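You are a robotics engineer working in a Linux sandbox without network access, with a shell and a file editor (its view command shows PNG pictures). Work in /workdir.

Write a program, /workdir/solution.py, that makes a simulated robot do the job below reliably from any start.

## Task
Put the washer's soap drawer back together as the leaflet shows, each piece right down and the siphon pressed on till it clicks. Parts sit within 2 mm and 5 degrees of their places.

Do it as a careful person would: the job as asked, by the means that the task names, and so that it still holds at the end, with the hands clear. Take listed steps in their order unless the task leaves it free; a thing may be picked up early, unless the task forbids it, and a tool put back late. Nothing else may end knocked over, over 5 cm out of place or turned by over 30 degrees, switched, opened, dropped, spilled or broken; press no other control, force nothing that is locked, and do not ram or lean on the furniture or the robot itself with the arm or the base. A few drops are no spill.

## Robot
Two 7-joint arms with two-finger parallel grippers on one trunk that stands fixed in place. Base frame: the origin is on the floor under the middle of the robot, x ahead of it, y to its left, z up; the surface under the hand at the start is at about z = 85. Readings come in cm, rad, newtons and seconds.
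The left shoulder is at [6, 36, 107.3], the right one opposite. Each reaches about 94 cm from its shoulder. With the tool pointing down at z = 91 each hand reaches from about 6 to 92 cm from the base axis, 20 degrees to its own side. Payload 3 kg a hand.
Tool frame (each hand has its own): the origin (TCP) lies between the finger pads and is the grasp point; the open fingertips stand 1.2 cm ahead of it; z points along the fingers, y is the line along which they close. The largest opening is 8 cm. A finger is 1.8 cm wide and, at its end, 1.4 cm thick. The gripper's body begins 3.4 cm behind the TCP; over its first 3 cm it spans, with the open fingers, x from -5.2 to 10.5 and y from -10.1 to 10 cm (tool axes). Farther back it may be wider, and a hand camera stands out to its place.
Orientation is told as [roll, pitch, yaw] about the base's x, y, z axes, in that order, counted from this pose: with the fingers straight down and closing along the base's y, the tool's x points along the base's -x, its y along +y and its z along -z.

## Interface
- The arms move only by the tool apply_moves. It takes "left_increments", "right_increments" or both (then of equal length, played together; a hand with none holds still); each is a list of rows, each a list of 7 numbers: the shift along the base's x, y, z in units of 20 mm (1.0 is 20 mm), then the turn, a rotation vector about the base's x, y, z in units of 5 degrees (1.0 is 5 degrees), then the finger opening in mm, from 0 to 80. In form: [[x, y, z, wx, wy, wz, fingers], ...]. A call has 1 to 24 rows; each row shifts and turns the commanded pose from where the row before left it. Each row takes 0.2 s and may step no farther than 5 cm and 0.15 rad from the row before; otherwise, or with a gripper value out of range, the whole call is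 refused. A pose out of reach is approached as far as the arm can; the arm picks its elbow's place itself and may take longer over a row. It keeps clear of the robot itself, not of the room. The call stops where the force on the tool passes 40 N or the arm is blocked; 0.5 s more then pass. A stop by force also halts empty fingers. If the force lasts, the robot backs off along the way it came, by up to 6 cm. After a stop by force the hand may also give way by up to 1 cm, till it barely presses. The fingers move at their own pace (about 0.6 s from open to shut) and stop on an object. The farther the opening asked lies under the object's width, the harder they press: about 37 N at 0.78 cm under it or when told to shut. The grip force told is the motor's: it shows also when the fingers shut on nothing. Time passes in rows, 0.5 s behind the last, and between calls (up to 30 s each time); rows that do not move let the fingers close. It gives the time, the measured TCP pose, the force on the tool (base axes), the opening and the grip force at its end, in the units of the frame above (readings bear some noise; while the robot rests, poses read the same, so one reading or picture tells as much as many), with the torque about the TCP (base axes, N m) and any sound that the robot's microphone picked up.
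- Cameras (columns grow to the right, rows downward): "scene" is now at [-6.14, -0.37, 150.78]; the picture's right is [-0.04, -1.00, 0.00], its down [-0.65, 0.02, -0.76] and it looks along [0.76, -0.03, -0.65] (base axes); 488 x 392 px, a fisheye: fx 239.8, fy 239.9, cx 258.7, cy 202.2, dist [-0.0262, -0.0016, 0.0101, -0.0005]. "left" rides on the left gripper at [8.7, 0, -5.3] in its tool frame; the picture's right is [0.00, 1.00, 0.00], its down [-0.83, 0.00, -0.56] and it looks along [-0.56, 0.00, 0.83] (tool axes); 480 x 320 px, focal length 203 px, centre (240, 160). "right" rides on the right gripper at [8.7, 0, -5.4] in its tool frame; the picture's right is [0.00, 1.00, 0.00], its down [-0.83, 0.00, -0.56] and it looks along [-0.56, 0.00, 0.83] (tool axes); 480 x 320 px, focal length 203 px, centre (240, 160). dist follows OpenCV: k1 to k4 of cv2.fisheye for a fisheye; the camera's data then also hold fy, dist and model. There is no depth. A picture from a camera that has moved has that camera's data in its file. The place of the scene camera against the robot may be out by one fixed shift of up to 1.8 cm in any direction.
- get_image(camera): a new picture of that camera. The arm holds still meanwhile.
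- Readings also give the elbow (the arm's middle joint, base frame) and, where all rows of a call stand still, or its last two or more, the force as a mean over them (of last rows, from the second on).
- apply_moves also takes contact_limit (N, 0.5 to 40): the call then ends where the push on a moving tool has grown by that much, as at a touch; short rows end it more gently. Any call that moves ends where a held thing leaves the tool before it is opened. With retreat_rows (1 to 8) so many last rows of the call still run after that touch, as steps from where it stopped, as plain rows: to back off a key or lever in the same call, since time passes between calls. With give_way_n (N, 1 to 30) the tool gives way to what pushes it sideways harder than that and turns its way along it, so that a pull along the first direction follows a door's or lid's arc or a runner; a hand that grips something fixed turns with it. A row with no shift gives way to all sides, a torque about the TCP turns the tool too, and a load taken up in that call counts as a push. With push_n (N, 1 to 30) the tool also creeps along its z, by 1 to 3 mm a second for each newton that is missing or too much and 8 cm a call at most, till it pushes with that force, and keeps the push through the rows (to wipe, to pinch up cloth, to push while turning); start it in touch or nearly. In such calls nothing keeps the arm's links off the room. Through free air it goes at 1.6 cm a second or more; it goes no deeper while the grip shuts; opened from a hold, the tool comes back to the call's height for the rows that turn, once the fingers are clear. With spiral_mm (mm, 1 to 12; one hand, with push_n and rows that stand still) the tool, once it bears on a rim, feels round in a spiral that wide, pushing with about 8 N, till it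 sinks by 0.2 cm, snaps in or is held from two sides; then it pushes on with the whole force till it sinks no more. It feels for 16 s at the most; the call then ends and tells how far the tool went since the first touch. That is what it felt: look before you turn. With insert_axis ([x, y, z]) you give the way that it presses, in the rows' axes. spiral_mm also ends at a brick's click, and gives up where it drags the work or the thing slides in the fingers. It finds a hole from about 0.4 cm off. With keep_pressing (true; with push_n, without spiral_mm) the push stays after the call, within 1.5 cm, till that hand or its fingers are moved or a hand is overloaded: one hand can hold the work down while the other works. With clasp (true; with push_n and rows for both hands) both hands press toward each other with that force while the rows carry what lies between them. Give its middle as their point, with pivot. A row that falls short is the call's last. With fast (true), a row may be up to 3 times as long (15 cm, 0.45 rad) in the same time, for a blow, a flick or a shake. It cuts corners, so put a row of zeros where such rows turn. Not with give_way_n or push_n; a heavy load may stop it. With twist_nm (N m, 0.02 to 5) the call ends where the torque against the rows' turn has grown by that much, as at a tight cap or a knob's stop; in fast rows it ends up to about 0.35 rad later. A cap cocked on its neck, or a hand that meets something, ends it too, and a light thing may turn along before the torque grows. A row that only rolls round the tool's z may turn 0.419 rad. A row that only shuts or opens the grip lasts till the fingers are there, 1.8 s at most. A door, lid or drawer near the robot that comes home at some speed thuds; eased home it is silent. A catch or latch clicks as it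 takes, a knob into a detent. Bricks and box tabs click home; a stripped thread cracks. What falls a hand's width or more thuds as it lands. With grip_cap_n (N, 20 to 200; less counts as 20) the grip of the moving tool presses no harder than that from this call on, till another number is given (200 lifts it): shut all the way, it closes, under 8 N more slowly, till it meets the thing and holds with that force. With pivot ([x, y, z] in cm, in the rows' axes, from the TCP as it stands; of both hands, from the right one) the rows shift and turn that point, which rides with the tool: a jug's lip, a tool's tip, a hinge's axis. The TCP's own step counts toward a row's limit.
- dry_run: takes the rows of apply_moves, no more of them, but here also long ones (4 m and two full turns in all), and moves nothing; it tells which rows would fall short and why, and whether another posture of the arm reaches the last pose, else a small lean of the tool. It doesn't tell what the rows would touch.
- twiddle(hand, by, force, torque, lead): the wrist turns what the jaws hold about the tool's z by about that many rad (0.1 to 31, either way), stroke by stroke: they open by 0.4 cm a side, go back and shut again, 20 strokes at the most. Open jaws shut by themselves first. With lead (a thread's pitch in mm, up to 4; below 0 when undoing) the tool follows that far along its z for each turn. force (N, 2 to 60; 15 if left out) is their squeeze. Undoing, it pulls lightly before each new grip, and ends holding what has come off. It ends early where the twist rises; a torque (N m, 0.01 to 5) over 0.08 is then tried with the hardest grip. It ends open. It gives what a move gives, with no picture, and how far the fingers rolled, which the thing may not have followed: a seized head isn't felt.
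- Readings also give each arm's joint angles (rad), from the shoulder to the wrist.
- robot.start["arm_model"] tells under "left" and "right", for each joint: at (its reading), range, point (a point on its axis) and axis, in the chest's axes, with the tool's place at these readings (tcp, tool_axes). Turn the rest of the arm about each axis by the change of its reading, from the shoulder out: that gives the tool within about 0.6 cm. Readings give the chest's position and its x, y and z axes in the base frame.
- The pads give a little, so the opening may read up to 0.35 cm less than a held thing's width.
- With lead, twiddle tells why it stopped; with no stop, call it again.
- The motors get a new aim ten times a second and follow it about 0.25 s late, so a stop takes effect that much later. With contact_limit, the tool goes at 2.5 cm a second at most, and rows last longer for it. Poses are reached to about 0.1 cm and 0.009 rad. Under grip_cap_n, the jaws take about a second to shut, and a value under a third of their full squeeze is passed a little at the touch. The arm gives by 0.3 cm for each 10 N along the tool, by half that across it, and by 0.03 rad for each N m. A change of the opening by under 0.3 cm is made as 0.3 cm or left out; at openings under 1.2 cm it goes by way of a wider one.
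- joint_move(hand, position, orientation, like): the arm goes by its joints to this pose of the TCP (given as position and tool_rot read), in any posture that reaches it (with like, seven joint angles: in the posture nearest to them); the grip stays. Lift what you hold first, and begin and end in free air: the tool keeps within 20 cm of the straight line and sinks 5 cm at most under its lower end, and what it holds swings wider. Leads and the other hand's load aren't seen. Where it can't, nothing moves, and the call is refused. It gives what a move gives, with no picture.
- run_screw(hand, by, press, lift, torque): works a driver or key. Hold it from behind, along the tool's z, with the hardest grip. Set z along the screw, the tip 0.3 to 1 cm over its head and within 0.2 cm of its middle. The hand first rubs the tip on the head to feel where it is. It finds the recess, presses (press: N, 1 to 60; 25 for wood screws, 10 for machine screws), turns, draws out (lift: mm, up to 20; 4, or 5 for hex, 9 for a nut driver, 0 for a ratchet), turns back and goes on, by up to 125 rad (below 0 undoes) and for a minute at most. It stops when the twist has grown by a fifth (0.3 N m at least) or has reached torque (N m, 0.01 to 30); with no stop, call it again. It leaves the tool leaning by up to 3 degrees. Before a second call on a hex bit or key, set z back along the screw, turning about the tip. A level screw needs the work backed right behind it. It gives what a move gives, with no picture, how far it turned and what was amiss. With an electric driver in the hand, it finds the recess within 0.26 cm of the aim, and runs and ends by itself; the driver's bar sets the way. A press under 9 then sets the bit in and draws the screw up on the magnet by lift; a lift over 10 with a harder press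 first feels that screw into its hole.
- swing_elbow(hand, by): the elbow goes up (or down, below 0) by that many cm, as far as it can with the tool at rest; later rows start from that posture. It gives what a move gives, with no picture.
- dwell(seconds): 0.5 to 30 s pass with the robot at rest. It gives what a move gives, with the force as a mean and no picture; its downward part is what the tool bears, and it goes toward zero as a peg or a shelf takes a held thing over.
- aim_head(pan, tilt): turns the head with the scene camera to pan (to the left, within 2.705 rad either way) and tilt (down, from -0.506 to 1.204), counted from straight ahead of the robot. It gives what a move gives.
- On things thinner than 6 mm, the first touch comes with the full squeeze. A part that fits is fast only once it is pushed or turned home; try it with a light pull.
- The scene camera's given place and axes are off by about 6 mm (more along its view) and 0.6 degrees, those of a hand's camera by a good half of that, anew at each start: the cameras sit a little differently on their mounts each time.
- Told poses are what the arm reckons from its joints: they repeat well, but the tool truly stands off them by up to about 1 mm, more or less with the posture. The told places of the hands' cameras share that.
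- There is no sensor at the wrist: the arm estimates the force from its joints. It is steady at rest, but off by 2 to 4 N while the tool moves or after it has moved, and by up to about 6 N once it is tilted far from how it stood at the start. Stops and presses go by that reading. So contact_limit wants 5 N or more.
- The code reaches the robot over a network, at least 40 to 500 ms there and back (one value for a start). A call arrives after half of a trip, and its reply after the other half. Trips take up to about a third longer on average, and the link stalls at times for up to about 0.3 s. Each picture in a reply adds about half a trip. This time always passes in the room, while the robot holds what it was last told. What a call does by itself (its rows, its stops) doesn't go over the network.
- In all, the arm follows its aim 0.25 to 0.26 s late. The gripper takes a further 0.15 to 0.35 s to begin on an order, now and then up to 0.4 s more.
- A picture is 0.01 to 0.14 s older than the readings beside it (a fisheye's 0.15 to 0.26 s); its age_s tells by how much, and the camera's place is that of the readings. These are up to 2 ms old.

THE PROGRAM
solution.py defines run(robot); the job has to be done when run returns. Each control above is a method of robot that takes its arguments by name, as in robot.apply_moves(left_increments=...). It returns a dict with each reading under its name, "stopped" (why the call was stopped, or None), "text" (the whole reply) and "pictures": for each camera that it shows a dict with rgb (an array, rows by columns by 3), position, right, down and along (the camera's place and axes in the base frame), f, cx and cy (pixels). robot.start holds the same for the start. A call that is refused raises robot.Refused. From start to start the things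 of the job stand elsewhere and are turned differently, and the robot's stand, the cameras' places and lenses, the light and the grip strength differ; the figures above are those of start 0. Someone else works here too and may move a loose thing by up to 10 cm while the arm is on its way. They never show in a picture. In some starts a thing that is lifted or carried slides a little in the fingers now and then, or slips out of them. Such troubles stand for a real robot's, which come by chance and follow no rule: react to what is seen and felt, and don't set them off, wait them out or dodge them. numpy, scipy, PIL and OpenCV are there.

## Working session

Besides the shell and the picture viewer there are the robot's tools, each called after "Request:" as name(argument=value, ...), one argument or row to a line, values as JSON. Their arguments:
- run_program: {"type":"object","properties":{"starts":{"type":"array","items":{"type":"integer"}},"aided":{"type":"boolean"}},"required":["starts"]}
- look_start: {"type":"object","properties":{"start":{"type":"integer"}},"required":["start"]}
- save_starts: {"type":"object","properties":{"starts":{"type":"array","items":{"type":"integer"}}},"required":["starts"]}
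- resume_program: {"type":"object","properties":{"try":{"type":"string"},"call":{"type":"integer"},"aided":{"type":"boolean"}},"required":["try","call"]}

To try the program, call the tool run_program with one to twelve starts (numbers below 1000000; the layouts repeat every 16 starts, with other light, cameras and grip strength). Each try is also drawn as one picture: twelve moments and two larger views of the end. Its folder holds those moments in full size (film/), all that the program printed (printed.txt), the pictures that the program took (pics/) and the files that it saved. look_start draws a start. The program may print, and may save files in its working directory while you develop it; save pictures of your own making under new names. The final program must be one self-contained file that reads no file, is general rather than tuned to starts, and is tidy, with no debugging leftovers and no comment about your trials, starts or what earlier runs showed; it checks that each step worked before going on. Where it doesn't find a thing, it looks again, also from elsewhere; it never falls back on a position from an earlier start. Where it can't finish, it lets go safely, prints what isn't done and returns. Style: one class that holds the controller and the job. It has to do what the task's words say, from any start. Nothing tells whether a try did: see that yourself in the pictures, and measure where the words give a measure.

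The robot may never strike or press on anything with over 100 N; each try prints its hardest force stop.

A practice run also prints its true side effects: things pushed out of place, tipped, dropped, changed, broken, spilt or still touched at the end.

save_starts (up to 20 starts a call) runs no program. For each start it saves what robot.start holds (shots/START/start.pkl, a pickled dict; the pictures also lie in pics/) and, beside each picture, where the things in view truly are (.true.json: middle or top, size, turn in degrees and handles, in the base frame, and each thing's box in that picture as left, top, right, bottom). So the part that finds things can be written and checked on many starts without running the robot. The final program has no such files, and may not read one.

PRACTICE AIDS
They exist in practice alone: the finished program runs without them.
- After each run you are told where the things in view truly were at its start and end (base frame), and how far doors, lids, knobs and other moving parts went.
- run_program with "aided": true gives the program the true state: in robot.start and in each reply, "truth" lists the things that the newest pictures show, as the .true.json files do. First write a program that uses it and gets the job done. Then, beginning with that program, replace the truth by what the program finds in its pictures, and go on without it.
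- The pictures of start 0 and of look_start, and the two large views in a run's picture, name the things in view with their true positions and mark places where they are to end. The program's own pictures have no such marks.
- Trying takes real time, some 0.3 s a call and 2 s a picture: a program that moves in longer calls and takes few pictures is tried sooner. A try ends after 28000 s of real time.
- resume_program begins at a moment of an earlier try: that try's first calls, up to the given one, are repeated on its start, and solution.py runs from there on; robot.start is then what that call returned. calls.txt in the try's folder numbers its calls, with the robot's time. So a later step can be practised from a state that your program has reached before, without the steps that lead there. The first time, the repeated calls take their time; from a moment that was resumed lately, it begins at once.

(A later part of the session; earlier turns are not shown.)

```bash
cd /workdir && sed -n '420,625p' src/d_job.py
```

```text
        if agreement < FOUND:
            raise RuntimeError(f"the {name} is not to be made out between the fingers")
        self.places[name] = pose
        if with_shell:
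            pose, = self.follow_shell(views, [self.guess(name, pose, play, tool)])
        self.places[name] = pose
        grasp.pose = inverse(pose) @ tool

    def watch(self, name, hand):
        """A picture of a piece at this hand, taken by the other hand from the side."""
        closing = self.tool(hand)[:3, 1]
        points = carry(self.places[name], MODELS[name].points[::5])
        self.set_fingers(OTHER[hand], WIDE_OPEN)
        view = self.look(OTHER[hand], points, (19, 23, 28, 34),
                         lambda direction, distance: 20 * (0.4 + abs(direction @ closing)) / distance, room=2.5)
        return view or self.take_view(OTHER[hand])

    def hand_over(self, second, meeting):
        name, giver = self.held.name, self.held.hand
        taker = OTHER[giver]
        opening = min(second.width + 1.8, WIDE_OPEN)
        self.failed.append((taker, id(second)))
        self.park(taker)
        self.go(giver, meeting @ self.held.grasp.pose)
        self.set_fingers(taker, max(opening, LOOKING_GAP))
        self.go(taker, self.places[name] @ second.pose @ shift(z=-HOVER))
        self.measure_hold([self.take_view(taker), self.take_view(giver)], with_shell=False)
        goal = self.places[name] @ second.pose
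        if clearance(hand_boxes(goal, opening), hand_boxes(self.tool(giver), self.gap(giver))) < 0.2:
            self.failed.pop()
            raise RuntimeError(f"the {name} has slid, and the hands would meet")
        self.set_fingers(taker, opening)
        self.move(taker, goal @ shift(z=1 - HOVER))
        taken = None if self.feel(taker, goal, step=0.5) else self.shut_on(taker, name, second)
        leaver, width = (giver, self.held.grasp.width) if taken else (taker, second.width)
        self.held = taken or self.held
        self.set_fingers(leaver, min(width + 1.6, WIDE_OPEN))
        self.move(leaver, self.aim[leaver] @ shift(z=-HOVER), step=1.5)
        if not taken:
            raise RuntimeError(f"the {taker} hand missed the {name}")
        self.failed.pop()
        self.park(giver)

    def press(self, hand):
        """Presses the held piece down, a little harder each time, till it clicks or bears the full push."""
        for _ in range(12):
            self.clicked |= self.state[f"{hand}_force"][2] > FULL_PUSH
            if not self.clicked:
                self.feel(hand, shift(z=-0.2) @ self.aim[hand], step=0.1, limit=15)
        return self.clicked

    def lower(self, hand, home, slack):
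        """Lowers the hand to its pose at the seat. Where the piece catches, it taps round about that
        place till the piece goes in. Returns whether it is down."""
        for nudge in NUDGES:
            goal = shift(*self.places["shell"][:3, :2] @ nudge) @ home
            self.move(hand, shift(z=(self.aim[hand] - home)[2, 3]) @ goal, step=1.0)
            if not self.feel(hand, shift(z=0.9) @ goal, step=0.3):
                self.feel(hand, shift(z=-0.6) @ goal, step=0.15, limit=10)
            if (self.tool(hand) - home)[2, 3] < slack:
                return True
            self.move(hand, shift(z=0.6) @ self.aim[hand], step=1.0)
        return False

    def insert(self, arrival, opening):
        """Lines the held piece up over its seat by both cameras, and brings it home."""
        name, hand, thing = self.held.name, self.held.hand, MODELS[self.held.name]

        def over_seat(height):
            return self.seat(name) @ shift(z=height) @ arrival @ self.held.grasp.pose

        self.park(OTHER[hand])
        self.go(hand, over_seat(thing.entry + 2.0))
        for look in range(4):
            side = self.take_view(OTHER[hand]) if look else self.watch(name, hand)
            self.measure_hold([self.take_view(hand), side], with_shell=True)
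            change = inverse(self.tool(hand)) @ over_seat(thing.entry + (0.8 if look else 2.0))
            self.move(hand, over_seat(thing.entry + 0.8), step=1.0)
            if np.linalg.norm(change[:3, 3]) < 0.3 and np.linalg.norm(rotation_vector(change)) < 0.04:
                break
        if name == "siphon":
            home = self.lower(hand, over_seat(0), slack=0.7) and self.press(hand) or self.clicked
        else:
            home = self.lower(hand, over_seat(0), slack=0.35)
        if not home:
            self.move(hand, over_seat(thing.entry + 2.0), step=1.0)
            raise RuntimeError(f"the {name} has not gone home")
        if arrival[2, 2] < 0.999:  # its lower edge is drawn up to the wall, so that the other one falls in
            self.move(hand, shift(*0.2 * unit(self.places[name][:2, 2]), 0.05) @ self.aim[hand], step=0.1)
        self.places[name] = self.seat(name)
        self.let_go(opening)

    # ------------------------------------------------------------------------ the job

    def inspect(self, name):
        """Looks the drawer over, to see that this piece and the earlier ones sit in their places."""
        hand = min(SIDES, key=lambda hand: np.linalg.norm(self.tool(hand)[:3, 3] - self.middle("shell")))
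        views = (self.look_round(hand, self.middle("shell"), 3, (22, 26))
                 or self.look_round(OTHER[hand], self.middle("shell"), 3, (22, 26, 32)))
        if not views:
            raise RuntimeError("there is no place to look at the drawer from")
        self.follow_shell(views)
        self.done.append(name)
        self.places.update({piece: self.seat(piece) for piece in self.done})
        for piece in [piece for piece in self.done if piece != "siphon"]:  # that one has told by its click
            seat = self.seat(piece)
            agreement = self.best_fit(piece, [seat], views, (0.1, 0.1, 0.1, 0.01, 0.01, 0.01), reaches=(4, 3, 2))[1]
            perches = [seat @ shift(z=0.3) @ turn(x, y) for x, y in ((0, 0), (4, 0), (-4, 0), (0, 7), (0, -7))]
            pose, better = self.best_fit(piece, perches, views, (0.3, 0.3, 0.3, 0.08, 0.08, 0.05), reaches=(6, 4, 3, 2))
            if better > max(agreement + 0.12, FOUND) and self.mismatch(piece, pose, seat) > AMISS:
                self.places[piece] = pose
            elif self.missed(piece, views):
                self.lose(piece)
            else:
                continue
            self.done.remove(piece)
            raise RuntimeError(f"the {piece} does not sit in its place")
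        self.reserve = 1.0

    def carry_on(self, name):
        """Does the next step with the piece in the hand."""
        hand, grasp = self.held.hand, self.held.grasp
        if self.held.name != name or self.held.mishaps >= MISHAPS_PER_HOLD:
            return self.lay_aside()
        cost, arrival, opening = self.seating(hand, name, grasp)
        if cost < np.inf:
            return self.insert(arrival, opening)
        endings = self.endings(name)
        cost, second, meeting = self.handing(hand, name, grasp, endings)
        return self.hand_over(second, meeting) if cost < np.inf else self.lay_aside(endings)

    def advance(self, name):
        """Does the next step on a piece's way home."""
        for hand in SIDES:
            if abs(self.state[f"{hand}_joint angles"][0]) > WOUND_SHOULDER[bool(self.load(hand)) and not self.held.mishaps]:
                return self.untwist(hand)
        if self.held:
            return self.carry_on(name)
        for piece in ORDER:
            if piece not in self.places:
                return self.search(piece)
        if self.clicked if name == "siphon" else self.mismatch(name, self.places[name], self.seat(name)) < AMISS:
            return self.inspect(name)
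        if self.misses.count(name) >= MISSES_PER_PLACE and (way := self.sliding(name)):
            return self.slide(way)
        endings = self.endings(name)
        way = self.route(name, self.places[name], endings)
        return self.pick(way) if way else self.make_room(name, endings)

    def make_room(self, name, endings):
        """Takes up a piece that is in the way, or else the piece itself, or else slides it."""
        blocking = [piece for piece in ORDER if piece not in (name, *self.done)
                    and self.route(name, self.places[name], endings, without=[piece])]
        for piece in blocking + [name]:
            if ways := self.takings(piece, self.places[piece]):
                return self.pick(ways[0])
        for piece in [name] + blocking:
            if way := self.sliding(piece):
                return self.slide(way)
        self.reserve /= 3
        self.lose(name)
        raise (RuntimeError if self.reserve > 0.1 else LookupError)(f"there is no way to take the {name}")

    def attempt(self, step, *arguments):
        """Does a step; returns whether it went well, and tells the trouble if not."""
        try:
            step(*arguments)
            return True
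        except (RuntimeError, self.robot.Refused) as trouble:
            print(f"Setback: {trouble}.")
            if self.held:
                self.held.mishaps += 1
            return False

    def assemble(self):
        steps = dict.fromkeys(ORDER, 0)
        while name := next((piece for piece in ORDER if piece not in self.done), None):
            steps[name] += 1
            if steps[name] > STEPS_PER_PIECE:
                raise LookupError(f"no way was found to fit the {name}")
            self.attempt(self.advance, name)

    def set_down(self):
        """Lowers the held piece till something bears it, and lets go."""
        hand = self.held.hand
        self.feel(hand, shift(z=TABLE_HEIGHT - self.aim[hand][2, 3]) @ self.aim[hand], limit=6)
        self.let_go(min(self.held.grasp.width + 1.2, WIDE_OPEN))

    def run(self):
        try:
            if not any(self.attempt(self.survey, np.array([23, 28]) + farther) for farther in (0, 4, -3)):
                raise LookupError("the drawer is not to be found")
            self.assemble()
        except LookupError as trouble:
            print(f"Giving up: {trouble}.")
        for release in (self.lay_aside, self.set_down):
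            if self.held:
                self.attempt(release)
        for hand in SIDES if self.places else ():
            self.attempt(self.park, hand)
        missing = [name for name in ORDER if name not in self.done]
        print(f"Not done: {', '.join(missing)}." if missing else "The drawer is back together.")


def run(robot):
    DrawerJob(robot).run()
```

```bash
cd /workdir && cat src/c_move.py; cat t_fall.py t_why.py
```

```text
    # ------------------------------------------------------------------------ arms

    def tool(self, hand):
        pose = shift(*self.state[f"{hand}_position"])
        pose[:3, :3] = Rotation.from_euler("xyz", self.state[f"{hand}_tool_rot"]).as_matrix()
        return pose @ DOWN

    def gap(self, hand):
        return self.state[f"{hand}_finger_gap"]

    def load(self, hand):
        return self.held if self.held and self.held.hand == hand else None

    def easy_yaw(self, hand, pose):
        """The tool's yaw with the wrist's last joint in the middle of its range."""
        return heading(pose[:3, 3] - self.shoulder[hand]) - 45 * SIDES[hand]

    def posture(self, hand, pose):
        """A tool pose as its position, its lean, and a yaw that does not pass the wrist's stop."""
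        axis = np.cross(pose[:3, 2], Z)
        lean = unit(axis) * np.degrees(np.arctan2(np.linalg.norm(axis), -pose[2, 2]))
        yaw, easy = heading(-(turn(*-lean) @ pose)[:3, 0]), self.easy_yaw(hand, pose)
        return np.r_[pose[:3, 3], lean[:2], easy + wrapped(yaw - easy)]

    def wrist(self, hand, pose):
        flange = carry(pose, -20.7 * Z)
        inward = self.shoulder[hand] - flange
        return flange + 8.8 * unit(inward - (inward @ pose[:3, 2]) * pose[:3, 2])

    def strain(self, hand, pose, reserve=1.0):
        """How awkward a pose is for the arm; infinite if it is out of reach. Plans keep a reserve."""
        stretch = np.linalg.norm(self.wrist(hand, pose) - self.shoulder[hand])
        if not 22 + 3 * reserve < stretch < 71.4 - reserve or pose[2, 2] > 0.4 - 0.2 * reserve:
            return np.inf
        wound = abs(self.posture(hand, pose)[5] - self.easy_yaw(hand, pose))
        if wound > 178 - 16 * reserve:
            return np.inf
        return (1.5 * ramp(stretch, 66, 70.5) + ramp(stretch, 42, 30) + 2 * ramp(wound, 90, 165)
                + 3 * (1 + pose[2, 2]))

    @staticmethod
    def body(pose, gap, load=None):
        """The boxes of a hand and of what it carries."""
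        carried = [placed(pose @ inverse(load.grasp.pose), MODELS[load.name].boxes)] if load else []
        return joined([hand_boxes(pose, gap)] + carried)

    def forearm(self, hand, pose):
        wrist = self.wrist(hand, pose)
        back = unit(self.shoulder[hand] + 25 * Z - wrist)
        return axes(unit(np.cross(Z, back)), back, wrist + 13 * back)[None], np.array([[5.5, 5.5, 19]])

    def arm(self, hand, pose):
        """The boxes of a hand as it is now, and of its forearm, at a pose."""
        return joined([self.body(pose, self.gap(hand), self.load(hand)), self.forearm(hand, pose)])

    def ground(self):
        return placed(self.places["mat"], GROUND)

    def obstacles(self, without=()):
        fixed = [placed(self.places["mat"], boxes) for boxes in (LEAFLET, HOLDERS, KEEP_OUT)]
        return joined(fixed + [self.things(without)])

    def all_round(self, hand):
        """All that a moving hand has to keep clear of."""
        load, other = self.load(hand), OTHER[hand]
        return joined([self.obstacles([load.name] if load else []), self.ground(),
                       self.arm(other, self.tool(other))])

    def height(self, pose, gap, load=None):
        """How high the lowest part of a hand or its load is over the mat."""
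        frames, halves = self.body(pose, gap, load)
        return (frames[:, 2, 3] - (abs(frames[:, 2, :3]) * halves).sum(1)).min() - self.places["mat"][2, 3]

    def lifted(self, pose, gap, load=None, height=PASSING_HEIGHT):
        """The pose raised, if need be, to a height: as a rule one that passes over anything on the board."""
        return shift(z=max(height - self.height(pose, gap, load), 0)) @ pose

    def between(self, hand, start, end, step, eased=False):
        """Poses that lead from start to end, about step cm or 2 * step degrees apart."""
        start, end = self.posture(hand, start), self.posture(hand, end)
        change = end - start
        length = max(np.linalg.norm(change[:3]), (np.linalg.norm(change[3:5]) + abs(change[5])) / 1.7)
        count = int(length / step) + 1 + eased
        shares = np.arange(1, count + 1) / count
        if eased:
            shares = shares ** 2 * (3 - 2 * shares)
        return [shift(*six[:3]) @ turn(*six[3:5]) @ turn(z=six[5]) @ DOWN
                for six in start + shares[:, None] * change]

    def rows(self, hand, poses):
        steps = zip([self.aim[hand]] + poses, poses)
        return {f"{hand}_increments": [
            [*((end - start)[:3, 3] / 2).tolist(),
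             *(np.degrees(rotation_vector(end @ inverse(start))) / 5).tolist(), 10.0 * self.opening[hand]]
            for start, end in steps]}

    def play(self, hand, poses, **options):
        """Leads a hand through poses, and returns why it stopped early, if it did."""
        for first in range(0, len(poses), 24):
            part = poses[first:first + 24]
            self.state = self.robot.apply_moves(**self.rows(hand, part), **options)
            self.clicked |= bool(self.held) and self.held.name == "siphon" and "snap" in self.state["text"]
            stopped = self.state["stopped"] or ("out of reach" if "out of reach" in self.state["text"] else None)
            lag = inverse(part[-1]) @ self.tool(hand)
            share = 1.0 if stopped else 0.0 if "contact_limit" in options else 0.2
            self.aim[hand] = part[-1] @ twist(share * np.r_[lag[:3, 3], rotation_vector(lag)])
            self.check_hold()
            if stopped:
                return stopped
        return None

    def check_hold(self):
        """Follows the piece in the hand, and notices when it has gone."""
        if self.held:
            name, hand, grasp = self.held.name, self.held.hand, self.held.grasp
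            self.places[name] = self.tool(hand) @ inverse(grasp.pose)
            if self.gap(hand) < 0.4 * grasp.width or "left the tool" in self.state["text"]:
                self.held = None
                self.lose(name)
                raise RuntimeError(f"the {name} has slipped out of the fingers")

    def lose(self, name):
        self.last_seen[name] = carry(self.places.pop(name), MODELS[name].middle)

    def move(self, hand, goal, step=3.0):
        """A straight move through free air."""
        stopped = self.play(hand, self.between(hand, self.aim[hand], goal, step, eased=True))
        if stopped:
            raise RuntimeError(f"the {hand} hand was stopped: {stopped}")

    def feel(self, hand, goal, step=0.4, limit=8):
        """A slow straight move that ends at a touch; returns whether there was one."""
        return bool(self.play(hand, self.between(hand, self.aim[hand], goal, step), contact_limit=limit))

    def set_fingers(self, hand, opening):
        if opening != self.opening[hand]:
            self.opening[hand] = opening
            self.play(hand, [self.aim[hand]] * 4)

    def in_reach(self, hand, poses):
        poses = poses[::-1][::len(poses) // 24 + 1][::-1]
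        return "fall short" not in self.robot.dry_run(**self.rows(hand, poses))["text"]

    def detours(self, hand, goal):
        """The corners of ways to a goal, up, over and down: the shortest first, but a load is kept
        low, and from over the open shell, out of which it could hardly be picked."""
        start, gap, load, ways = self.aim[hand], self.gap(hand), self.load(hand), {}
        levels = [(height, 0) for height in CARRYING_HEIGHTS if load] + [(PASSING_HEIGHT, rise) for rise in (0, 4, 9)]
        for back, side, (height, rise) in product((0, 7, 10, 14, 22), (0, -7, 7) if load else (0,), levels):
            first, last = (self.lifted(pose, gap, load, height) for pose in (start, goal))
            beside, lane = shift(y=side) @ last, max(first[0, 3], last[0, 3]) - back
            drawn = [shift(min(lane - pose[0, 3], 0), 0, rise) @ pose for pose in (first, beside)]
            corners = [start]
            for corner in (first, *drawn, beside, last, goal):
                if not np.allclose(corner, corners[-1], atol=1e-3):
                    corners.append(corner)
            cost = 0.0
            for leg in zip(corners, corners[1:]):
                track = spread(*(corner[:3, 3] for corner in leg), 1.0)[0]
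                cost += 3 + len(track)
                if load:
                    cost += 0.12 * len(track) * sum(self.height(corner, gap, load) for corner in leg)
                    cost += 10 * (abs(carry(inverse(self.places["shell"]), track)[:, :2]) < (8, 13)).all(1).sum()
            ways[np.round(corners, 2).tobytes()] = cost, corners
        return [corners for _, corners in sorted(ways.values(), key=lambda way: way[0])]

    def paths(self, hand, goal):
        """Those ways to a goal that are within reach and clear of things, the roomy ones first."""
        others, narrow = self.all_round(hand), []
        ends = [(pose[:3, 3], clearance(self.arm(hand, pose), others)) for pose in (self.aim[hand], goal)]
        for corners in self.detours(hand, goal) if ends[1][1] > -0.1 else ():
            poses = [pose for leg in zip(corners, corners[1:]) for pose in self.between(hand, *leg, 2.5)]
            if any(self.strain(hand, pose, reserve=0) == np.inf for pose in poses):
                continue
            shortfall = 0.0
            for pose in poses:
                wanted = min(2.0, *(0.8 * room + 0.15 * np.linalg.norm(pose[:3, 3] - end) for end, room in ends))
                room = clearance(self.arm(hand, pose), others)
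                too_narrow = room < min(0.5, ends[0][1] - 0.1, ends[1][1] - 0.1)
                shortfall = np.inf if too_narrow else max(shortfall, wanted - room)
                if too_narrow:
                    break
            if shortfall == 0:
                yield corners[1:], poses
            elif shortfall < np.inf:
                narrow.append((shortfall, corners[1:], poses))
        yield from (entry[1:] for entry in sorted(narrow, key=lambda entry: entry[0]))

    def travel(self, hand, goal):
        """Takes a hand to a pose by a free path; returns whether there was one."""
        for corners, poses in islice(self.paths(hand, goal), 3):
            if not poses or self.in_reach(hand, poses):
                for corner in corners:
                    self.move(hand, corner, 2.2 if self.load(hand) else 3.0)
                return True
        return False

    def go(self, hand, goal):
        if not self.travel(hand, goal):
            raise RuntimeError(f"the {hand} hand has no free way")

    def park(self, hand):
        """Takes an empty hand out of the way."""
        x, y, z = self.places["mat"][:3, 3]
        goal = shift(min(x - 20, 48), y + 42 * SIDES[hand], z + 20) @ DOWN
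        if np.linalg.norm(self.posture(hand, goal) - self.posture(hand, self.aim[hand])) > 4:
            self.go(hand, goal)

    def untwist(self, hand):
        """Brings an arm whose shoulder has wound up back to its first posture, high over the free table."""
        self.park(OTHER[hand])
        x, y, z = self.places["mat"][:3, 3]
        goal = shift(min(x - 18, 52), y + 25 * SIDES[hand], z + 26) @ DOWN
        self.go(hand, goal)
        self.state = self.robot.joint_move(hand=hand, position=goal[:3, 3].tolist(), orientation=[0, 0, 0],
                                           like=self.robot.start[f"{hand}_joint angles"])
        self.aim[hand] = self.tool(hand)
        self.check_hold()

    # ------------------------------------------------------------------------ looking

    def look(self, hand, points, distances, merit, room=3.0):
        """Takes a picture of points from the free viewpoint that has the most merit, if there is one.

        merit: a function of the direction and the distance of a view."""
        target, other, options = np.mean(points, axis=0), OTHER[hand], []
        for yaw, lean, distance in product(range(0, 360, 30), (25, 10, -5, -20, -35), distances):
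            upright = turn(z=yaw) @ turn(y=lean) @ DOWN
            camera = upright @ self.lens[hand]
            pose = shift(*target - distance * camera[:3, 2] - camera[:3, 3]) @ upright
            effort = np.linalg.norm(self.posture(hand, pose) - self.posture(hand, self.aim[hand]))
            cost = 0.15 * self.strain(hand, pose) + effort / 1000 - merit(camera[:3, 2], distance)
            if cost < np.inf:
                options.append((cost, pose))
        others, tried = self.all_round(hand), 0
        screens = joined([hand_boxes(self.tool(other), self.gap(other)), placed(self.places["mat"], LEAFLET)])
        for _, pose in sorted(options, key=lambda option: option[0]):
            eye = (pose @ self.lens[hand])[:3, 3]
            if (self.lifted(pose, self.gap(hand))[2, 3] - pose[2, 3] < 0.01
                    and in_the_way(screens, eye, np.array(points)).mean() < 0.35
                    and clearance(self.arm(hand, pose), others) > room):
                if self.travel(hand, pose):
                    return self.take_view(hand)
                tried += 1
                if tried > 5:
                    break
        return None

    def look_round(self, hand, target, count, distances, room=3.0):
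        """Pictures of a place from directions that differ as much as they can."""
        views = []

        def merit(direction, distance):
            apart = [np.linalg.norm(direction - view.told[:3, 2]) for view in views]
            return 2 * min(apart + [0.9]) - distance / 30 - 3 * ramp(direction[2], -0.7, -0.2)

        self.park(OTHER[hand])
        self.set_fingers(hand, WIDE_OPEN)
        while len(views) < count and (view := self.look(hand, [target], distances, merit, room)):
            views.append(view)
        return views

"""planner-only: one piece lies where it might have fallen. python3 t_fall.py a b"""
from t_plan import *
LINES={'gate':[(-5.2,15.5),(-10,12),(-10,-4)],'divider':[(3.3,15.5),(3.3,10)],'siphon':[(3,-22),(-20,0),(-10,-8),(3,-15)],
       'cover':[(0,-24),(3,-15),(-9,-8)],'front':[(0,24),(0,12),(-12,15)]}
def case(n):
    r=np.random.default_rng(n); name=ORDER[n%5]; W=world(int(r.integers(16))); mat=W['mat']
    done=list(ORDER[:n%5])
    for p in done: W[p]=W['shell']@MODELS[p].seat
    oth=joined([placed(W[o],MODELS[o].boxes) for o in W if o not in('mat',name)]+[placed(mat,q) for q in(LEAFLET,HOLDERS,KEEP_OUT)])
    while True:
        L=np.array(LINES[name],float); k=r.integers(len(L)-1); xy=L[k]+r.random()*(L[k+1]-L[k])+r.normal(0,8 if name=='siphon' else 3.5,2)
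        rest=0 if name=='siphon' else r.integers(len(MODELS[name].rests))
        p=settle(name,*(mat[:2,3]+xy),r.uniform(0,360),mat,rest)
        if clearance(placed(p,MODELS[name].boxes),oth)>.03 and -33<xy[0]<19 and not(xy[0]>10 and xy[1]>-7) and (abs(xy-(0,-1.2))>(5.5,10)).any(): break
    W[name]=p
    return name,W,done,xy,rest
def go(n,cls=Sim):
    name,W,done,xy,rest=case(n)
    j=cls(Bot(n%16)); j.setup(W); j.survey(0); j.done=list(done); out=io.StringIO(); t=time.time()
    with contextlib.redirect_stdout(out):
        try:
            for _ in range(16):
                if name not in j.done: j.attempt(j.advance,name)
        except LookupError as e: print(e)
    return j,name,W,xy,rest,out.getvalue(),time.time()-t
if __name__=='__main__':
    res={}
    for n in range(int(sys.argv[1]),int(sys.argv[2])) if sys.argv[1]!='-' else map(int,sys.argv[2].split(',')):
        j,name,W,xy,rest,txt,t=go(n); ok=name in j.done; res.setdefault(name,[]).append(ok)
        if not ok or len(j.story)>7: print(n,name,W['mat'][0,3],xy,'rest',rest,f'{t:.0f}s','OK' if ok else 'FAIL',' '.join(x.split('(')[0] for x in j.story)[:70],'|',list(dict.fromkeys(txt.replace('Setback: ','').split('\n')))[0][:40],flush=True)
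    print({k:f'{sum(v)}/{len(v)}' for k,v in res.items()})
from t_plan import *
from collections import Counter
def parts(j,hand,without):
    m=j.places['mat']; o=OTHER[hand]
    d=dict(leaflet=placed(m,LEAFLET),holders=placed(m,HOLDERS),**{f'keep{i}':placed(m,(KEEP_OUT[0][i:i+1],KEEP_OUT[1][i:i+1])) for i in range(len(KEEP_OUT[0]))})
    d.update({n:placed(p,MODELS[n].boxes) for n,p in j.places.items() if n not in('mat',*without)})
    return d
def worst(b,d): return min((round(float(clearance(b,v)),1),k) for k,v in d.items())
def why(j,hand,name,pose,grasp,play=.45):
    tool=pose@grasp.pose
    if tool[2,2]>=-0.6: return 'tilt'
    if j.strain(hand,tool)==np.inf: return 'strain'
    hv=backed_off(tool,HOVER); above=[hv,j.lifted(hv,grasp.width),j.lifted(tool,grasp.width,Record(name=name,grasp=grasp))]
    if max(j.strain(hand,o) for o in above)==np.inf: return 'above'
    op=min(grasp.width+2*play,8); g=clearance(hand_boxes(tool,op),j.ground())
    if g<=(-0.3 if grasp.on_ground else .02): return 'ground'
    d=parts(j,hand,[name])
    r=worst(joined(hand_boxes(backed_off(tool,b),op) for b in(0,1.5,3.5)),d)
    if r[0]<.15: return f'{r[1]} {r[0]}'
    r=worst(joined([hand_boxes(o,max(grasp.width+1.6,4)) for o in above]+[j.forearm(hand,o) for o in(tool,above[-1])]),d)
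    if r[0]<.15: return f'over {r[1]} {r[0]}'
    return 'ok'
def short(it):
    d={}
    for w in it:
        k,_,v=w.rpartition(' ') if ' ' in w else (w,'','0'); n,b=d.get(k,(0,-99)); d[k]=(n+1,max(b,float(v)))
    return d
class Why(Sim):
    told=told2=0
    def go(s,hand,goal):
        if not s.travel(hand,goal):
            if s.told2<1:
                s.told2+=1; l=s.load(hand); d=parts(s,hand,[l.name] if l else []); d['ground']=s.ground(); d['arm']=s.arm(OTHER[hand],s.tool(OTHER[hand]))
                a,b=s.lifted(s.aim[hand],s.gap(hand),l),s.lifted(goal,s.gap(hand),l)
                print('NOWAY',hand,s.posture(hand,s.aim[hand]),'->',s.posture(hand,goal),file=sys.stderr)
                for p in [s.aim[hand],a]+s.between(hand,a,b,8)+[goal]: print('   ',s.posture(hand,p),'%.1f'%s.strain(hand,p,0),worst(s.arm(hand,p),d),file=sys.stderr)
            raise RuntimeError('no free way')
    def route(s,name,pose,endings,without=()):
        w=super().route(name,pose,endings,without)
        if not w and not without and s.told<1 and not s.held and (not s.takings(name,pose) and name not in('gate','divider') or not(endings['left'] or endings['right'])):
            s.told+=1
            for h in SIDES:
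                print('NOROUTE',name,h,'pick',short(why(s,h,name,pose,g) for g in MODELS[name].grasps),file=sys.stderr)
                if not endings[h]: print('    seat',dict(Counter(why(s,h,name,s.seat(name),g,.25) for g in MODELS[name].grasps if g.final)),file=sys.stderr)
        return w
if __name__=="__main__": clean.STEPS_PER_PIECE=7
for n in map(int,sys.argv[1:]) if __name__=="__main__" else ():
    W=world(n,np.random.default_rng(n) if n>=16 else None); j=Why(Bot(n%16)); j.setup(W); print('==',n,file=sys.stderr)
    with contextlib.redirect_stdout(io.StringIO()): j.run()
```

```bash
cd /workdir && cat src/b_see.py; cat t_plan.py
```

```text
class DrawerJob:
    """Finds the pieces, and fits them in the leaflet's order. A step that goes wrong raises
    RuntimeError, and the piece is then taken up again from wherever it is."""

    def __init__(self, robot):
        self.robot = robot
        self.state = robot.start
        self.aim = {hand: self.tool(hand) for hand in SIDES}
        self.opening = {hand: WIDE_OPEN for hand in SIDES}
        self.shoulder = {hand: np.add(robot.start["chest position"],
                                      robot.start["arm_model"][hand]["point"][0]) for hand in SIDES}
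        self.lens = {hand: inverse(self.tool(hand)) @ self.told_camera(robot.start["pictures"][hand])
                     for hand in SIDES}
        self.mount_error = {hand: np.zeros(6) for hand in SIDES}
        self.gain = {}
        self.places = {}    # the poses of the things that lie about or sit in the drawer
        self.held = None    # the piece in a hand: its name, the hand, the grasp and the mishaps since
        self.last_seen = {}
        self.failed = []    # the grasps that have gone wrong
        self.misses = []    # the pieces that the fingers have missed since one was last moved
        self.doubted = []   # the pieces that a picture has missed in passing
        self.reserve = 1.0  # how much of the usual margin the plans keep
        self.clicked = False
        self.done = []

    # ------------------------------------------------------------------------ pictures

    @staticmethod
    def told_camera(picture):
        left, _, right = np.linalg.svd(np.column_stack([picture[k] for k in ("right", "down", "along")]))
        pose = shift(*picture["position"])
        pose[:3, :3] = left @ right
        return pose

    def take_view(self, camera):
        """A new picture, with all that is needed to project into it."""
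        picture = self.robot.get_image(camera=camera)["pictures"][camera]
        hands = [hand_boxes(self.tool(hand), self.gap(hand)) if hand != camera
                 else placed(self.tool(hand), fingers(self.gap(hand))) for hand in SIDES]
        view = Record(camera=camera, picture=picture, told=self.told_camera(picture),
                      error=np.zeros(6), hands=joined(hands))
        self.classify(view)
        return view

    def classify(self, view):
        """Marks how well each pixel matches each colour."""
        view.rgb = view.picture["rgb"].astype(np.float32) * self.gain.get(view.camera, np.float32(1))
        red, green, blue = cv2.split(cv2.GaussianBlur(view.rgb, (0, 0), 0.7) + 3)
        red, blue = red / green, blue / green
        neutral = ramp(blue, 0.8, 0.88) * ramp(blue, 1.26, 1.16)
        pale = neutral * ramp(red, 0.75, 0.81) * ramp(red, 1.2, 1.1)
        mossy = neutral * ramp(red, 0.85, 0.78) * ramp(red, 0.45, 0.55)
        view.match = {"blue": ramp(blue, 1.13, 1.3) * ramp(red / blue, 0.72, 0.6),
                      "green": mossy * ramp(green, 12, 24) * ramp(green, 150, 125),
                      "white": np.maximum(pale * ramp(green, 45, 65), neutral * ramp(green, 140, 170)),
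                      "grey": pale * ramp(green, 30, 45) * ramp(green - 55 * ramp(blue / red, 1.18, 1.28), 130, 100)}

    def balance_colours(self, views):
        """Takes the camera's colour cast and brightness out, going by the mat."""
        spots = carry(self.places["mat"], list(product(np.arange(-8.5, 9), np.arange(-27, 28), [0])))
        samples = []
        for view in views:
            pixels, inside = self.project(view, spots)
            column, row = pixels[inside].round().astype(int).T
            samples.append(view.picture["rgb"][row, column][view.match["green"][row, column] > 0.5])
        samples = np.vstack(samples) + 0.5
        if len(samples) > 50:
            tint = np.median(samples / samples[:, 1:2], axis=0)
            level = np.clip(80 / np.median(samples[:, 1]), 0.75, 1.35)
            self.gain[views[0].camera] = np.float32(level * np.array([0.69, 1, 1]) / tint)
        for view in views:
            self.classify(view)

    def camera_pose(self, view):
        return view.told @ twist(self.mount_error.get(view.camera, 0) + view.error)

    def project(self, view, points):
        """The pixels of points, and which of them lie in the picture."""
        picture = view.picture
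        local = carry(inverse(self.camera_pose(view)), points)
        flat = local[:, :2] / np.maximum(local[:, 2:], 0.1)
        if picture.get("model") == "fisheye":
            angle = np.arctan(np.linalg.norm(flat, axis=1, keepdims=True))
            flat = unit(flat) * angle * np.polyval([*picture["dist"][::-1], 1], angle ** 2)
        pixels = flat * [picture["f"], picture.get("fy", picture["f"])] + [picture["cx"], picture["cy"]] - 0.5
        size = np.array(picture["rgb"].shape[1::-1])
        return pixels, (local[:, 2] > 2) & (pixels > 3).all(1) & (pixels < size - 4).all(1)

    def things(self, without=(), colour=None):
        """The boxes of the things whose places are known, or of those of one colour."""
        return joined(placed(pose, MODELS[name].boxes) for name, pose in self.places.items()
                      if name != "mat" and name not in without and colour in (None, MODELS[name].colour))

    def hidden(self, view, name, points):
        """Which points the view cannot tell about: covered, or with a like colour behind them."""
        eye = self.camera_pose(view)[:3, 3]
        covers, backdrop = [view.hands, self.things([name])], [self.things([name], MODELS[name].colour)]
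        if "mat" in self.places:
            covers += [placed(self.places["mat"], boxes) for boxes in (HOLDERS, LEAFLET)]
            if MODELS[name].colour == "white":
                backdrop.append(placed(self.places["mat"], LEAFLET))
        return in_the_way(joined(covers), eye, points) | in_the_way(joined(backdrop), eye, points, beyond=True)

    def outline(self, view, name, pose):
        """The points of a thing's outline and marks that the view shows, their outward
        directions, and their kinds: 0 for an edge, 1 or -1 for a light or a dark line."""
        thing = MODELS[name]
        eye = carry(inverse(pose), self.camera_pose(view)[:3, 3])
        facing = np.einsum("nkj,nj->nk", thing.normals, thing.points - eye) < 0
        keep = facing[:, 0] != facing[:, 1]
        points = thing.points[keep]
        outward = unit(np.cross(points - eye, thing.along[keep]))
        outward *= np.sign((outward * thing.normals[keep].sum(1)).sum(1))[:, None]
        keep = thing.inner[keep] | ~pierces(thing.hulls, eye, points + 0.12 * outward)
        points, outward, kinds = points[keep], outward[keep], np.zeros(keep.sum())
        if thing.marks:
            spots, along, signs = thing.marks
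            keep = ~in_the_way(thing.boxes, eye, spots + 0.1 * Z)
            points, kinds = np.vstack([points, spots[keep]]), np.r_[kinds, signs[keep]]
            outward = np.vstack([outward, unit(np.cross(spots - eye, along))[keep]])
        points, outward = carry(pose, points), outward @ pose[:3, :3].T
        keep = self.project(view, points)[1]
        points, outward, kinds = points[keep], outward[keep], kinds[keep]
        both_sides = np.vstack([points + 0.15 * outward, points - 0.2 * outward])
        hidden = self.hidden(view, name, both_sides).reshape(2, -1).any(0)
        return points[~hidden], outward[~hidden], kinds[~hidden]

    def trace(self, view, name, pose, reach):
        """Looks for the real edge within reach pixels across each point of the outline."""
        points, outward, kinds = self.outline(view, name, pose)
        if not len(points):
            return None
        pixels = self.project(view, points)[0]
        eye = self.camera_pose(view)[:3, 3]
        along = unit(self.project(view, points + 0.02 * unit(np.cross(points - eye, outward)))[0] - pixels)
        across = along[:, ::-1] * [1, -1]
        across *= np.sign(((self.project(view, points + 0.02 * outward)[0] - pixels) * across).sum(1))[:, None]
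        steps = np.arange(-reach - 3, reach + 3.1, 0.5)
        grid = pixels[:, None] + steps[:, None] * across[:, None]

        def sample(image):
            return sum(cv2.remap(image, (grid + k * along[:, None]).astype(np.float32), None,
                                 cv2.INTER_LINEAR, borderMode=cv2.BORDER_REPLICATE) for k in (-1, 0, 1)) / 3

        colours, match = sample(view.rgb), sample(view.match[MODELS[name].colour])
        slope = 2 * gaussian_filter1d(colours, 1.2, axis=1, order=1)
        ridge = -4 * kinds[:, None] * gaussian_filter1d(colours.mean(2), 2.0, axis=1, order=2)
        edge = (kinds == 0)[:, None]
        if MODELS[name].colour == "blue":
            step = slope @ [0.6, 0.4, -1.0]
        else:
            step = np.linalg.norm(slope, axis=2) / np.sqrt(3)
        strength = np.where(edge, step, 2 * ridge)
        inside, outside = np.roll(match, 3, axis=1), np.roll(match, -4, axis=1)
        likely = np.where(edge, (0.05 + inside) * (1.25 - outside), 1.0)
        peak = (strength >= np.roll(strength, 1, axis=1)) & (strength > np.roll(strength, -1, axis=1))
        worth = np.where(peak & (abs(steps) <= reach) & (strength > 2.5),
                         np.sqrt(abs(strength)) * likely * np.exp(-0.5 * (steps / reach) ** 2), 0)
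        rows, best = np.arange(len(points)), np.clip(worth.argmax(1), 1, len(steps) - 2)
        before, at, after = (strength[rows, best + k] for k in (-1, 0, 1))
        offset = steps[best] + 0.25 * (before - after) / np.minimum(before - 2 * at + after, -1e-6)
        found = worth[rows, best] > 0.3
        return Record(points=carry(inverse(pose), points[found]), across=across[found], edge=edge[found, 0],
                      pixels=(pixels + offset[:, None] * across)[found], offset=offset[found],
                      likely=np.minimum(likely[rows, best][found], 1), strength=at[found], expected=len(points))

    def agreement(self, name, pose, views, outline_wanted=0):
        """The share of a thing's outline that the views bear out, counting at least so many points."""
        traces = [trace for trace in (self.trace(view, name, pose, 3) for view in views) if trace]
        hits = sum((np.exp(-0.5 * (trace.offset / 0.8) ** 2) * ramp(trace.likely, 0.05, 0.4)
                    * ramp(trace.strength, 2.5, 6.5)).sum() for trace in traces)
        return hits / max(sum(trace.expected for trace in traces) + 5, outline_wanted)

    @staticmethod
    def guess(name, pose, spreads, frame=None):
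        """A pose to be refined, and how far it may be off along and about the frame's axes."""
        if frame is None:
            frame = shift(*carry(pose, MODELS[name].middle))
        return Record(name=name, pose=pose, frame=frame, spreads=np.array(spreads, float))

    def refine(self, guesses, views, reaches=(8, 5, 3, 2), view_play=0.0, calibrate=False):
        """Fits things to the edges in the views, by robust least squares, and returns their poses.

        view_play: how far each view after the first may be out. calibrate: fit the mounts, too."""
        count, cameras = len(guesses), sorted({view.camera for view in views})
        spreads = [guess.spreads for guess in guesses]
        spreads += [np.repeat([1, 0.015], 3) * max(view_play * (k > 0 or calibrate), 1e-4)
                    for k in range(len(views))]
        spreads += [np.repeat([0.3, 0.006], 3) * (1 if calibrate else 1e-4) for _ in cameras]
        blocks = len(spreads)
        spreads = np.r_[np.concatenate(spreads), np.full(count * len(views), 0.3)]
        values = np.zeros(len(spreads))
        if calibrate:
            values[6 * (count + len(views)):6 * blocks] = np.concatenate([self.mount_error[c] for c in cameras])

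        def apply():
            sixes = values[:6 * blocks].reshape(-1, 6)
            for view, error in zip(views, sixes[count:]):
                view.error = error.copy()
            if calibrate:
                self.mount_error.update(zip(cameras, sixes[count + len(views):].copy()))
            return [guess.frame @ twist(six) @ inverse(guess.frame) @ guess.pose
                    for guess, six in zip(guesses, sixes)]

        poses = apply()
        for reach in reaches:
            traces = {(g, v): self.trace(views[v], guesses[g].name, poses[g], reach)
                      for g, v in product(range(count), range(len(views)))}
            for scale in (reach / 2.5, reach / 4, reach / 5):
                normal, pull = np.diag(spreads ** -2), values / spreads ** 2
                for (g, v), trace in traces.items():
                    if not trace or not len(trace.points):
                        continue
                    view, swell = views[v], 6 * blocks + g * len(views) + v
                    camera, points = self.camera_pose(view), carry(poses[g], trace.points)
                    miss = ((self.project(view, points)[0] - trace.pixels) * trace.across).sum(1)
                    miss += values[swell] * trace.edge
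                    local = carry(inverse(camera), points)
                    slope = np.column_stack([trace.across, -(trace.across * local[:, :2]).sum(1) / local[:, 2]])
                    slope *= view.picture["f"] / local[:, 2:]
                    to_frame = inverse(guesses[g].frame)
                    own = slope @ (to_frame @ camera)[:3, :3].T
                    by_camera = -np.hstack([slope, np.cross(local, slope)])
                    jacobian = np.zeros((len(miss), len(values)))
                    jacobian[:, 6 * g:6 * g + 6] = np.hstack(
                        [own, np.cross(carry(to_frame, points) - values[6 * g:6 * g + 3], own)])
                    for block in (count + v, count + len(views) + cameras.index(view.camera)):
                        jacobian[:, 6 * block:6 * block + 6] = by_camera
                    jacobian[:, swell] = trace.edge
                    weight = (0.3 + 0.7 * trace.likely) / (1 + (miss / scale) ** 2) ** 2 / max(scale, 0.6) ** 2
                    normal += jacobian.T @ (jacobian * weight[:, None])
                    pull += jacobian.T @ (weight * miss)
                values -= np.linalg.solve(normal, pull)
                poses = apply()
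        return poses

    def matches(self, name, views, spots):
        """For each view, how well each spot has a thing's colour; nan where the view cannot tell."""
        matches = np.full((len(views), len(spots)), np.nan, np.float32)
        drawings = joined(placed(self.places["mat"], LEAFLET) for _ in self.places.keys() & {"mat"})
        for match, view in zip(matches, views):
            pixels, shown = self.project(view, spots)
            shown[shown] = ~(self.hidden(view, name, spots[shown])
                             | in_the_way(drawings, view.told[:3, 3], spots[shown], beyond=True))
            column, row = pixels[shown].round().astype(int).T
            match[shown] = view.match[MODELS[name].colour][row, column]
        return matches

    @staticmethod
    def template(name, pose, height, cell):
        """A filter that answers to a thing's cross section with free space round it."""
        thing = MODELS[name]
        size = int(np.linalg.norm(carry(pose, thing.corners)[:, :2], axis=1).max() / cell) + 5
        inner = np.zeros((2 * size + 1,) * 2, np.uint8)
        for frame, half in zip(*placed(pose, thing.boxes)):
            ends = carry(frame, np.array(list(product((-1, 1), repeat=3))) * half)
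            if name == "shell" or ends[:, 2].min() - 0.3 < height < ends[:, 2].max() + 0.3:
                cv2.fillConvexPoly(inner, cv2.convexHull(np.int32((ends[:, 1::-1] / cell + size) * 16)), 1, shift=4)
        outer = cv2.dilate(inner, np.ones((7, 7))) - inner
        return np.float32(inner / inner.sum() - outer / outer.sum())

    def candidates(self, name, views, middle, extent, floors, yaws, count):
        """Rough poses of a thing: so many for each way that it can lie on each of the floors."""
        thing, cell, poses = MODELS[name], 0.4, []
        xs, ys = (np.arange(at - far, at + far, cell) for at, far in zip(middle, extent))
        for (rest, height), floor in product(thing.rests, floors):
            lying = shift(*-carry(rest, thing.middle)[:2], -carry(rest, thing.corners)[:, 2].min()) @ rest
            spots = np.stack(np.meshgrid(xs, ys, [floor + height], indexing="ij"), -1).reshape(-1, 3)
            space = np.nan_to_num(np.fmin.reduce(self.matches(name, views, spots)) - 0.4).reshape(len(xs), len(ys))
            found, distinct = [], []
            for yaw in yaws:
                score = cv2.filter2D(space, -1, self.template(name, turn(z=yaw) @ lying, height, cell),
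                                     borderType=cv2.BORDER_CONSTANT)
                for _ in range(2):
                    i, j = np.unravel_index(score.argmax(), score.shape)
                    found.append((score[i, j], shift(xs[i], ys[j], floor) @ turn(z=yaw) @ lying))
                    score[max(i - 8, 0):i + 9, max(j - 8, 0):j + 9] = -1
            for score, pose in sorted(found, key=lambda entry: -entry[0]):
                if score > 0.2 and len(distinct) < count and all(
                        min(self.mismatch(name, pose, alike) for alike in (other, half_turned(other, thing.middle))) > 2
                        for other in distinct):
                    distinct.append(pose)
            poses += distinct
        return poses

    def tumbled(self, name, views, middle, count=12):
        """Rough poses of a piece that may lean any way: those that best fill what has its colour."""
        thing, cell, shape = MODELS[name], 0.4, np.array([90, 90, 36])
        corner = np.r_[middle[:2] - cell * shape[:2] / 2, TABLE_HEIGHT - 2 * cell]
        spots = corner + cell * np.indices(shape).reshape(3, -1).T
        votes = np.nansum(self.matches(name, views, spots) - 0.6, axis=0) / len(views)
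        space = np.where(spots[:, 2] > TABLE_HEIGHT - cell, votes, -0.4).reshape(shape)
        centres = np.argsort(-gaussian_filter(np.maximum(space, 0), 2.0), axis=None)[:1200]
        centres = np.column_stack(np.unravel_index(centres, shape))
        padded = np.pad(gaussian_filter(space, 0.6), 24, constant_values=-0.2)
        strides = np.array(padded.strides) // padded.itemsize
        rim = (thing.points - thing.middle)[::len(thing.points) // 50]
        probes = np.vstack([rim - 0.3 * unit(rim), rim + 0.9 * unit(rim)])
        weights, found, poses = np.repeat([1.0, -0.7], len(rim)), [], []
        for rotation in Rotation.random(3000, random_state=0):
            offsets = np.rint(rotation.apply(probes) / cell).astype(int) @ strides
            scores = padded.take(((centres + 24) @ strides)[:, None] + offsets) @ weights
            found.append((scores.max(), corner + cell * centres[scores.argmax()], rotation))
        for score, centre, rotation in sorted(found, key=lambda entry: -entry[0]):
            pose = twist([*centre, *rotation.as_rotvec()]) @ shift(*-thing.middle)
            if len(poses) < count and all(self.mismatch(name, pose, other) > 2 for other in poses):
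                poses.append(pose)
        return poses

    @staticmethod
    def mismatch(name, pose, other):
        """How far the corners of a thing lie apart between two poses, at the most."""
        thing = MODELS[name]
        corners = np.outer([0, 6.8], Z) if name == "siphon" else thing.corners
        spins = (0, 180) if name in ("gate", "divider") else (0,)
        return min(np.linalg.norm(carry(pose @ turn(z=spin), corners) - carry(other, corners), axis=1).max()
                   for spin in spins)

    def best_fit(self, name, poses, views, spreads, frame=None, reaches=(9, 6, 4, 3, 2), outline_wanted=0):
        """Refines each of the poses, and returns the best with its agreement. That is less for a
        loose piece that would be sunk in the table or hang in the air."""
        best = None, 0.0
        for pose in poses:
            pose, = self.refine([self.guess(name, pose, spreads, frame)], views, reaches)
            agreement = self.agreement(name, pose, views, outline_wanted)
            if name in ORDER and not self.held:
                boxes, supports = placed(pose, MODELS[name].boxes), joined([self.ground(), self.things([name])])
                agreement -= 0.3 * max(-clearance(boxes, self.ground()) - 0.25, clearance(boxes, supports) - 0.4, 0)
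            best = max(best, (pose, agreement), key=lambda entry: entry[1])
        return best
"""planner-only simulation on true/random layouts: python3 t_plan.py [first last] ; no robot, no vision"""
import sys,pickle,time,numpy as np,io,contextlib
from clean import *
import clean
from layouts import layout
np.set_printoptions(precision=1,suppress=True,linewidth=200)
def settle(name,x,y,yaw,mat,rest=0):
    th=MODELS[name]; r=th.rests[rest][0]
    best=None
    G=placed(mat,GROUND)
    pts=np.vstack([th.corners,th.points])
    for tx,ty in product(range(-20,21,4) if name!='siphon' else range(-20,21,4),(0,)):
        p=shift(x,y,0)@turn(y=tx)@turn(z=yaw)@shift(*-carry(r,th.middle))@r
        q=carry(p,pts); l=carry(inverse(mat),q)
        g=np.where((abs(l[:,0])<9.5)&(abs(l[:,1])<28),0,-1.1)+mat[2,3]
        dz=(g-q[:,2]).max()
        if best is None or dz<best[0]-1e-3 or (abs(dz-best[0])<1e-3 and abs(tx)<best[2]): best=(dz,shift(z=dz)@p,abs(tx))
    return best[1]
class Bot:
    Refused=ZeroDivisionError
    def __init__(s,n): s.start=pickle.load(open(f'shots/{n}/start.pkl','rb'))
class Sim(DrawerJob):
    def setup(s,world):
        s.world=world; s.state=dict(s.state); s.story=[]; s.poses={h:DrawerJob.tool(s,h) for h in SIDES}; s.gaps={h:8. for h in SIDES}
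    def tool(s,h): return s.poses[h] if hasattr(s,'poses') else DrawerJob.tool(s,h)
    def gap(s,h): return s.gaps[h]
    def survey(s,d):
        for n,p in s.world.items(): s.note(n,p)
        for h,side in SIDES.items(): s.poses[h]=s.aim[h]=shift(40,38*side,112)@DOWN
    def play(s,h,poses,**o):
        s.poses[h]=s.aim[h]=poses[-1]; s.state['text']=''
        if s.opening[h]>0: s.gaps[h]=s.opening[h]
        s.check_hold()
        if s.held: s.world[s.held.name]=s.places[s.held.name]
    def feel(s,h,goal,step=.4,limit=8):
        if limit==10: goal=shift(z=.6)@goal
        if limit==6: goal=shift(z=1.)@goal
        s.play(h,[goal]); return False
    def press(s,h): s.clicked=True; return True
    def shut_on(s,h,n,g): s.gaps[h]=(g.becomes or g).width; return super().shut_on(h,n,g)
    def in_reach(s,h,p): return True
    def take_view(s,c): return Record(told=s.tool(c)@s.lens[c])
    def best_fit(s,n,poses,*a,**k): return poses[0],1.
    def missed(s,*a): return False
    def measure_hold(s,*a,**k): pass
    def inspect(s,n): s.done.append(n); s.reserve=1.0
    def lower(s,h,home,slack): s.move(h,home); return True
    def search(s,n): s.note(n,s.world[n])
    def pick(s,w): s.story.append(f'{w.name[:3]}-{w.hand[0]}({w.grasp.width:.1f},{w.cost:.1f})'); super().pick(w)
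    def slide(s,w):
        s.story.append(f'SLIDE-{w.name[:3]}-{w.hand[0]}({w.slide[:2]},{"top" if w.touch.pressed else "side"},{w.touch.width:.0f})'); super().slide(w); s.world[w.name]=shift(*w.slide)@s.world[w.name]
    def hand_over(s,*a): s.story.append('HO'); super().hand_over(*a)
    def lay_aside(s,*a): s.story.append('ASIDE'); super().lay_aside(*a)
    def insert(s,seat,op): s.story.append(f'in{s.seating(s.held.hand,s.held.name,s.held.grasp)[0]:.1f}'+(f't{np.degrees(np.arccos(seat[2,2])):.0f}' if seat[2,2]<.9999 else '')); super().insert(seat,op)
def world(n,rng=None):
    T=layout(n%16); b=np.array(T['shell']['centre'][:2])+[0,1.2]; mat=shift(*b,86.1)
    W={'mat':mat,'shell':mat@shift(y=-1.2),'gate':mat@MODELS['gate'].holder,'divider':mat@MODELS['divider'].holder}
    box={'front':((-11,6),(12,28)),'siphon':((-10,17),(-30,-9)),'cover':((-10,12),(-30,-15))}
    r=rng or np.random.default_rng(n)
    for k in('front','cover','siphon'):
        for _ in range(500):
            xy=T[k]['centre'][:2] if rng is None else b+[r.uniform(*q) for q in box[k]]
            yaw=T[k]['yaw']+90 if rng is None and k!='siphon' else r.uniform(0,360)
            p=settle(k,*xy,yaw,mat)
            oth=joined([placed(W[o],MODELS[o].boxes) for o in W if o!='mat']+[placed(mat,q) for q in(LEAFLET,HOLDERS,KEEP_OUT)])
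            if (rng is None and k!='siphon') or clearance(placed(p,MODELS[k].boxes),oth)>(.3 if rng is None else .8): break
        W[k]=p
    return W
def trial(n,W):
    j=Sim(Bot(n%16)); j.setup(W); t=time.time(); out=io.StringIO()
    desc=' '.join(f"{k[0]}{carry(inverse(W['mat'])@W[k],MODELS[k].middle)[:2]}{heading(W[k][:3,2 if k=='siphon' else 0]):.0f}" for k in('front','siphon','cover'))
    with contextlib.redirect_stdout(out): j.run()
    lines=list(dict.fromkeys(out.getvalue().strip().split('\n')))
    return j,desc,lines,time.time()-t
if __name__=='__main__':
    quiet=len(sys.argv)>3
    for n in (range(int(sys.argv[1]),int(sys.argv[2])) if sys.argv[1]!='-' else map(int,sys.argv[2].split(','))):
        W=world(n,np.random.default_rng(n) if n>=16 else None)
        j,desc,lines,t=trial(n,W)
        if not quiet or len(lines)>1: print(n,W['mat'][:2,3],desc if len(lines)>1 else '',f'{t:.0f}s',' '.join(x for x in j.story if not x.startswith(('in','gat','div')))[:200],'|',' '.join(lines[:-1]).replace('Setback: ','')[:60], 'OK' if len(j.done)==5 else 'FAIL',flush=True)
```

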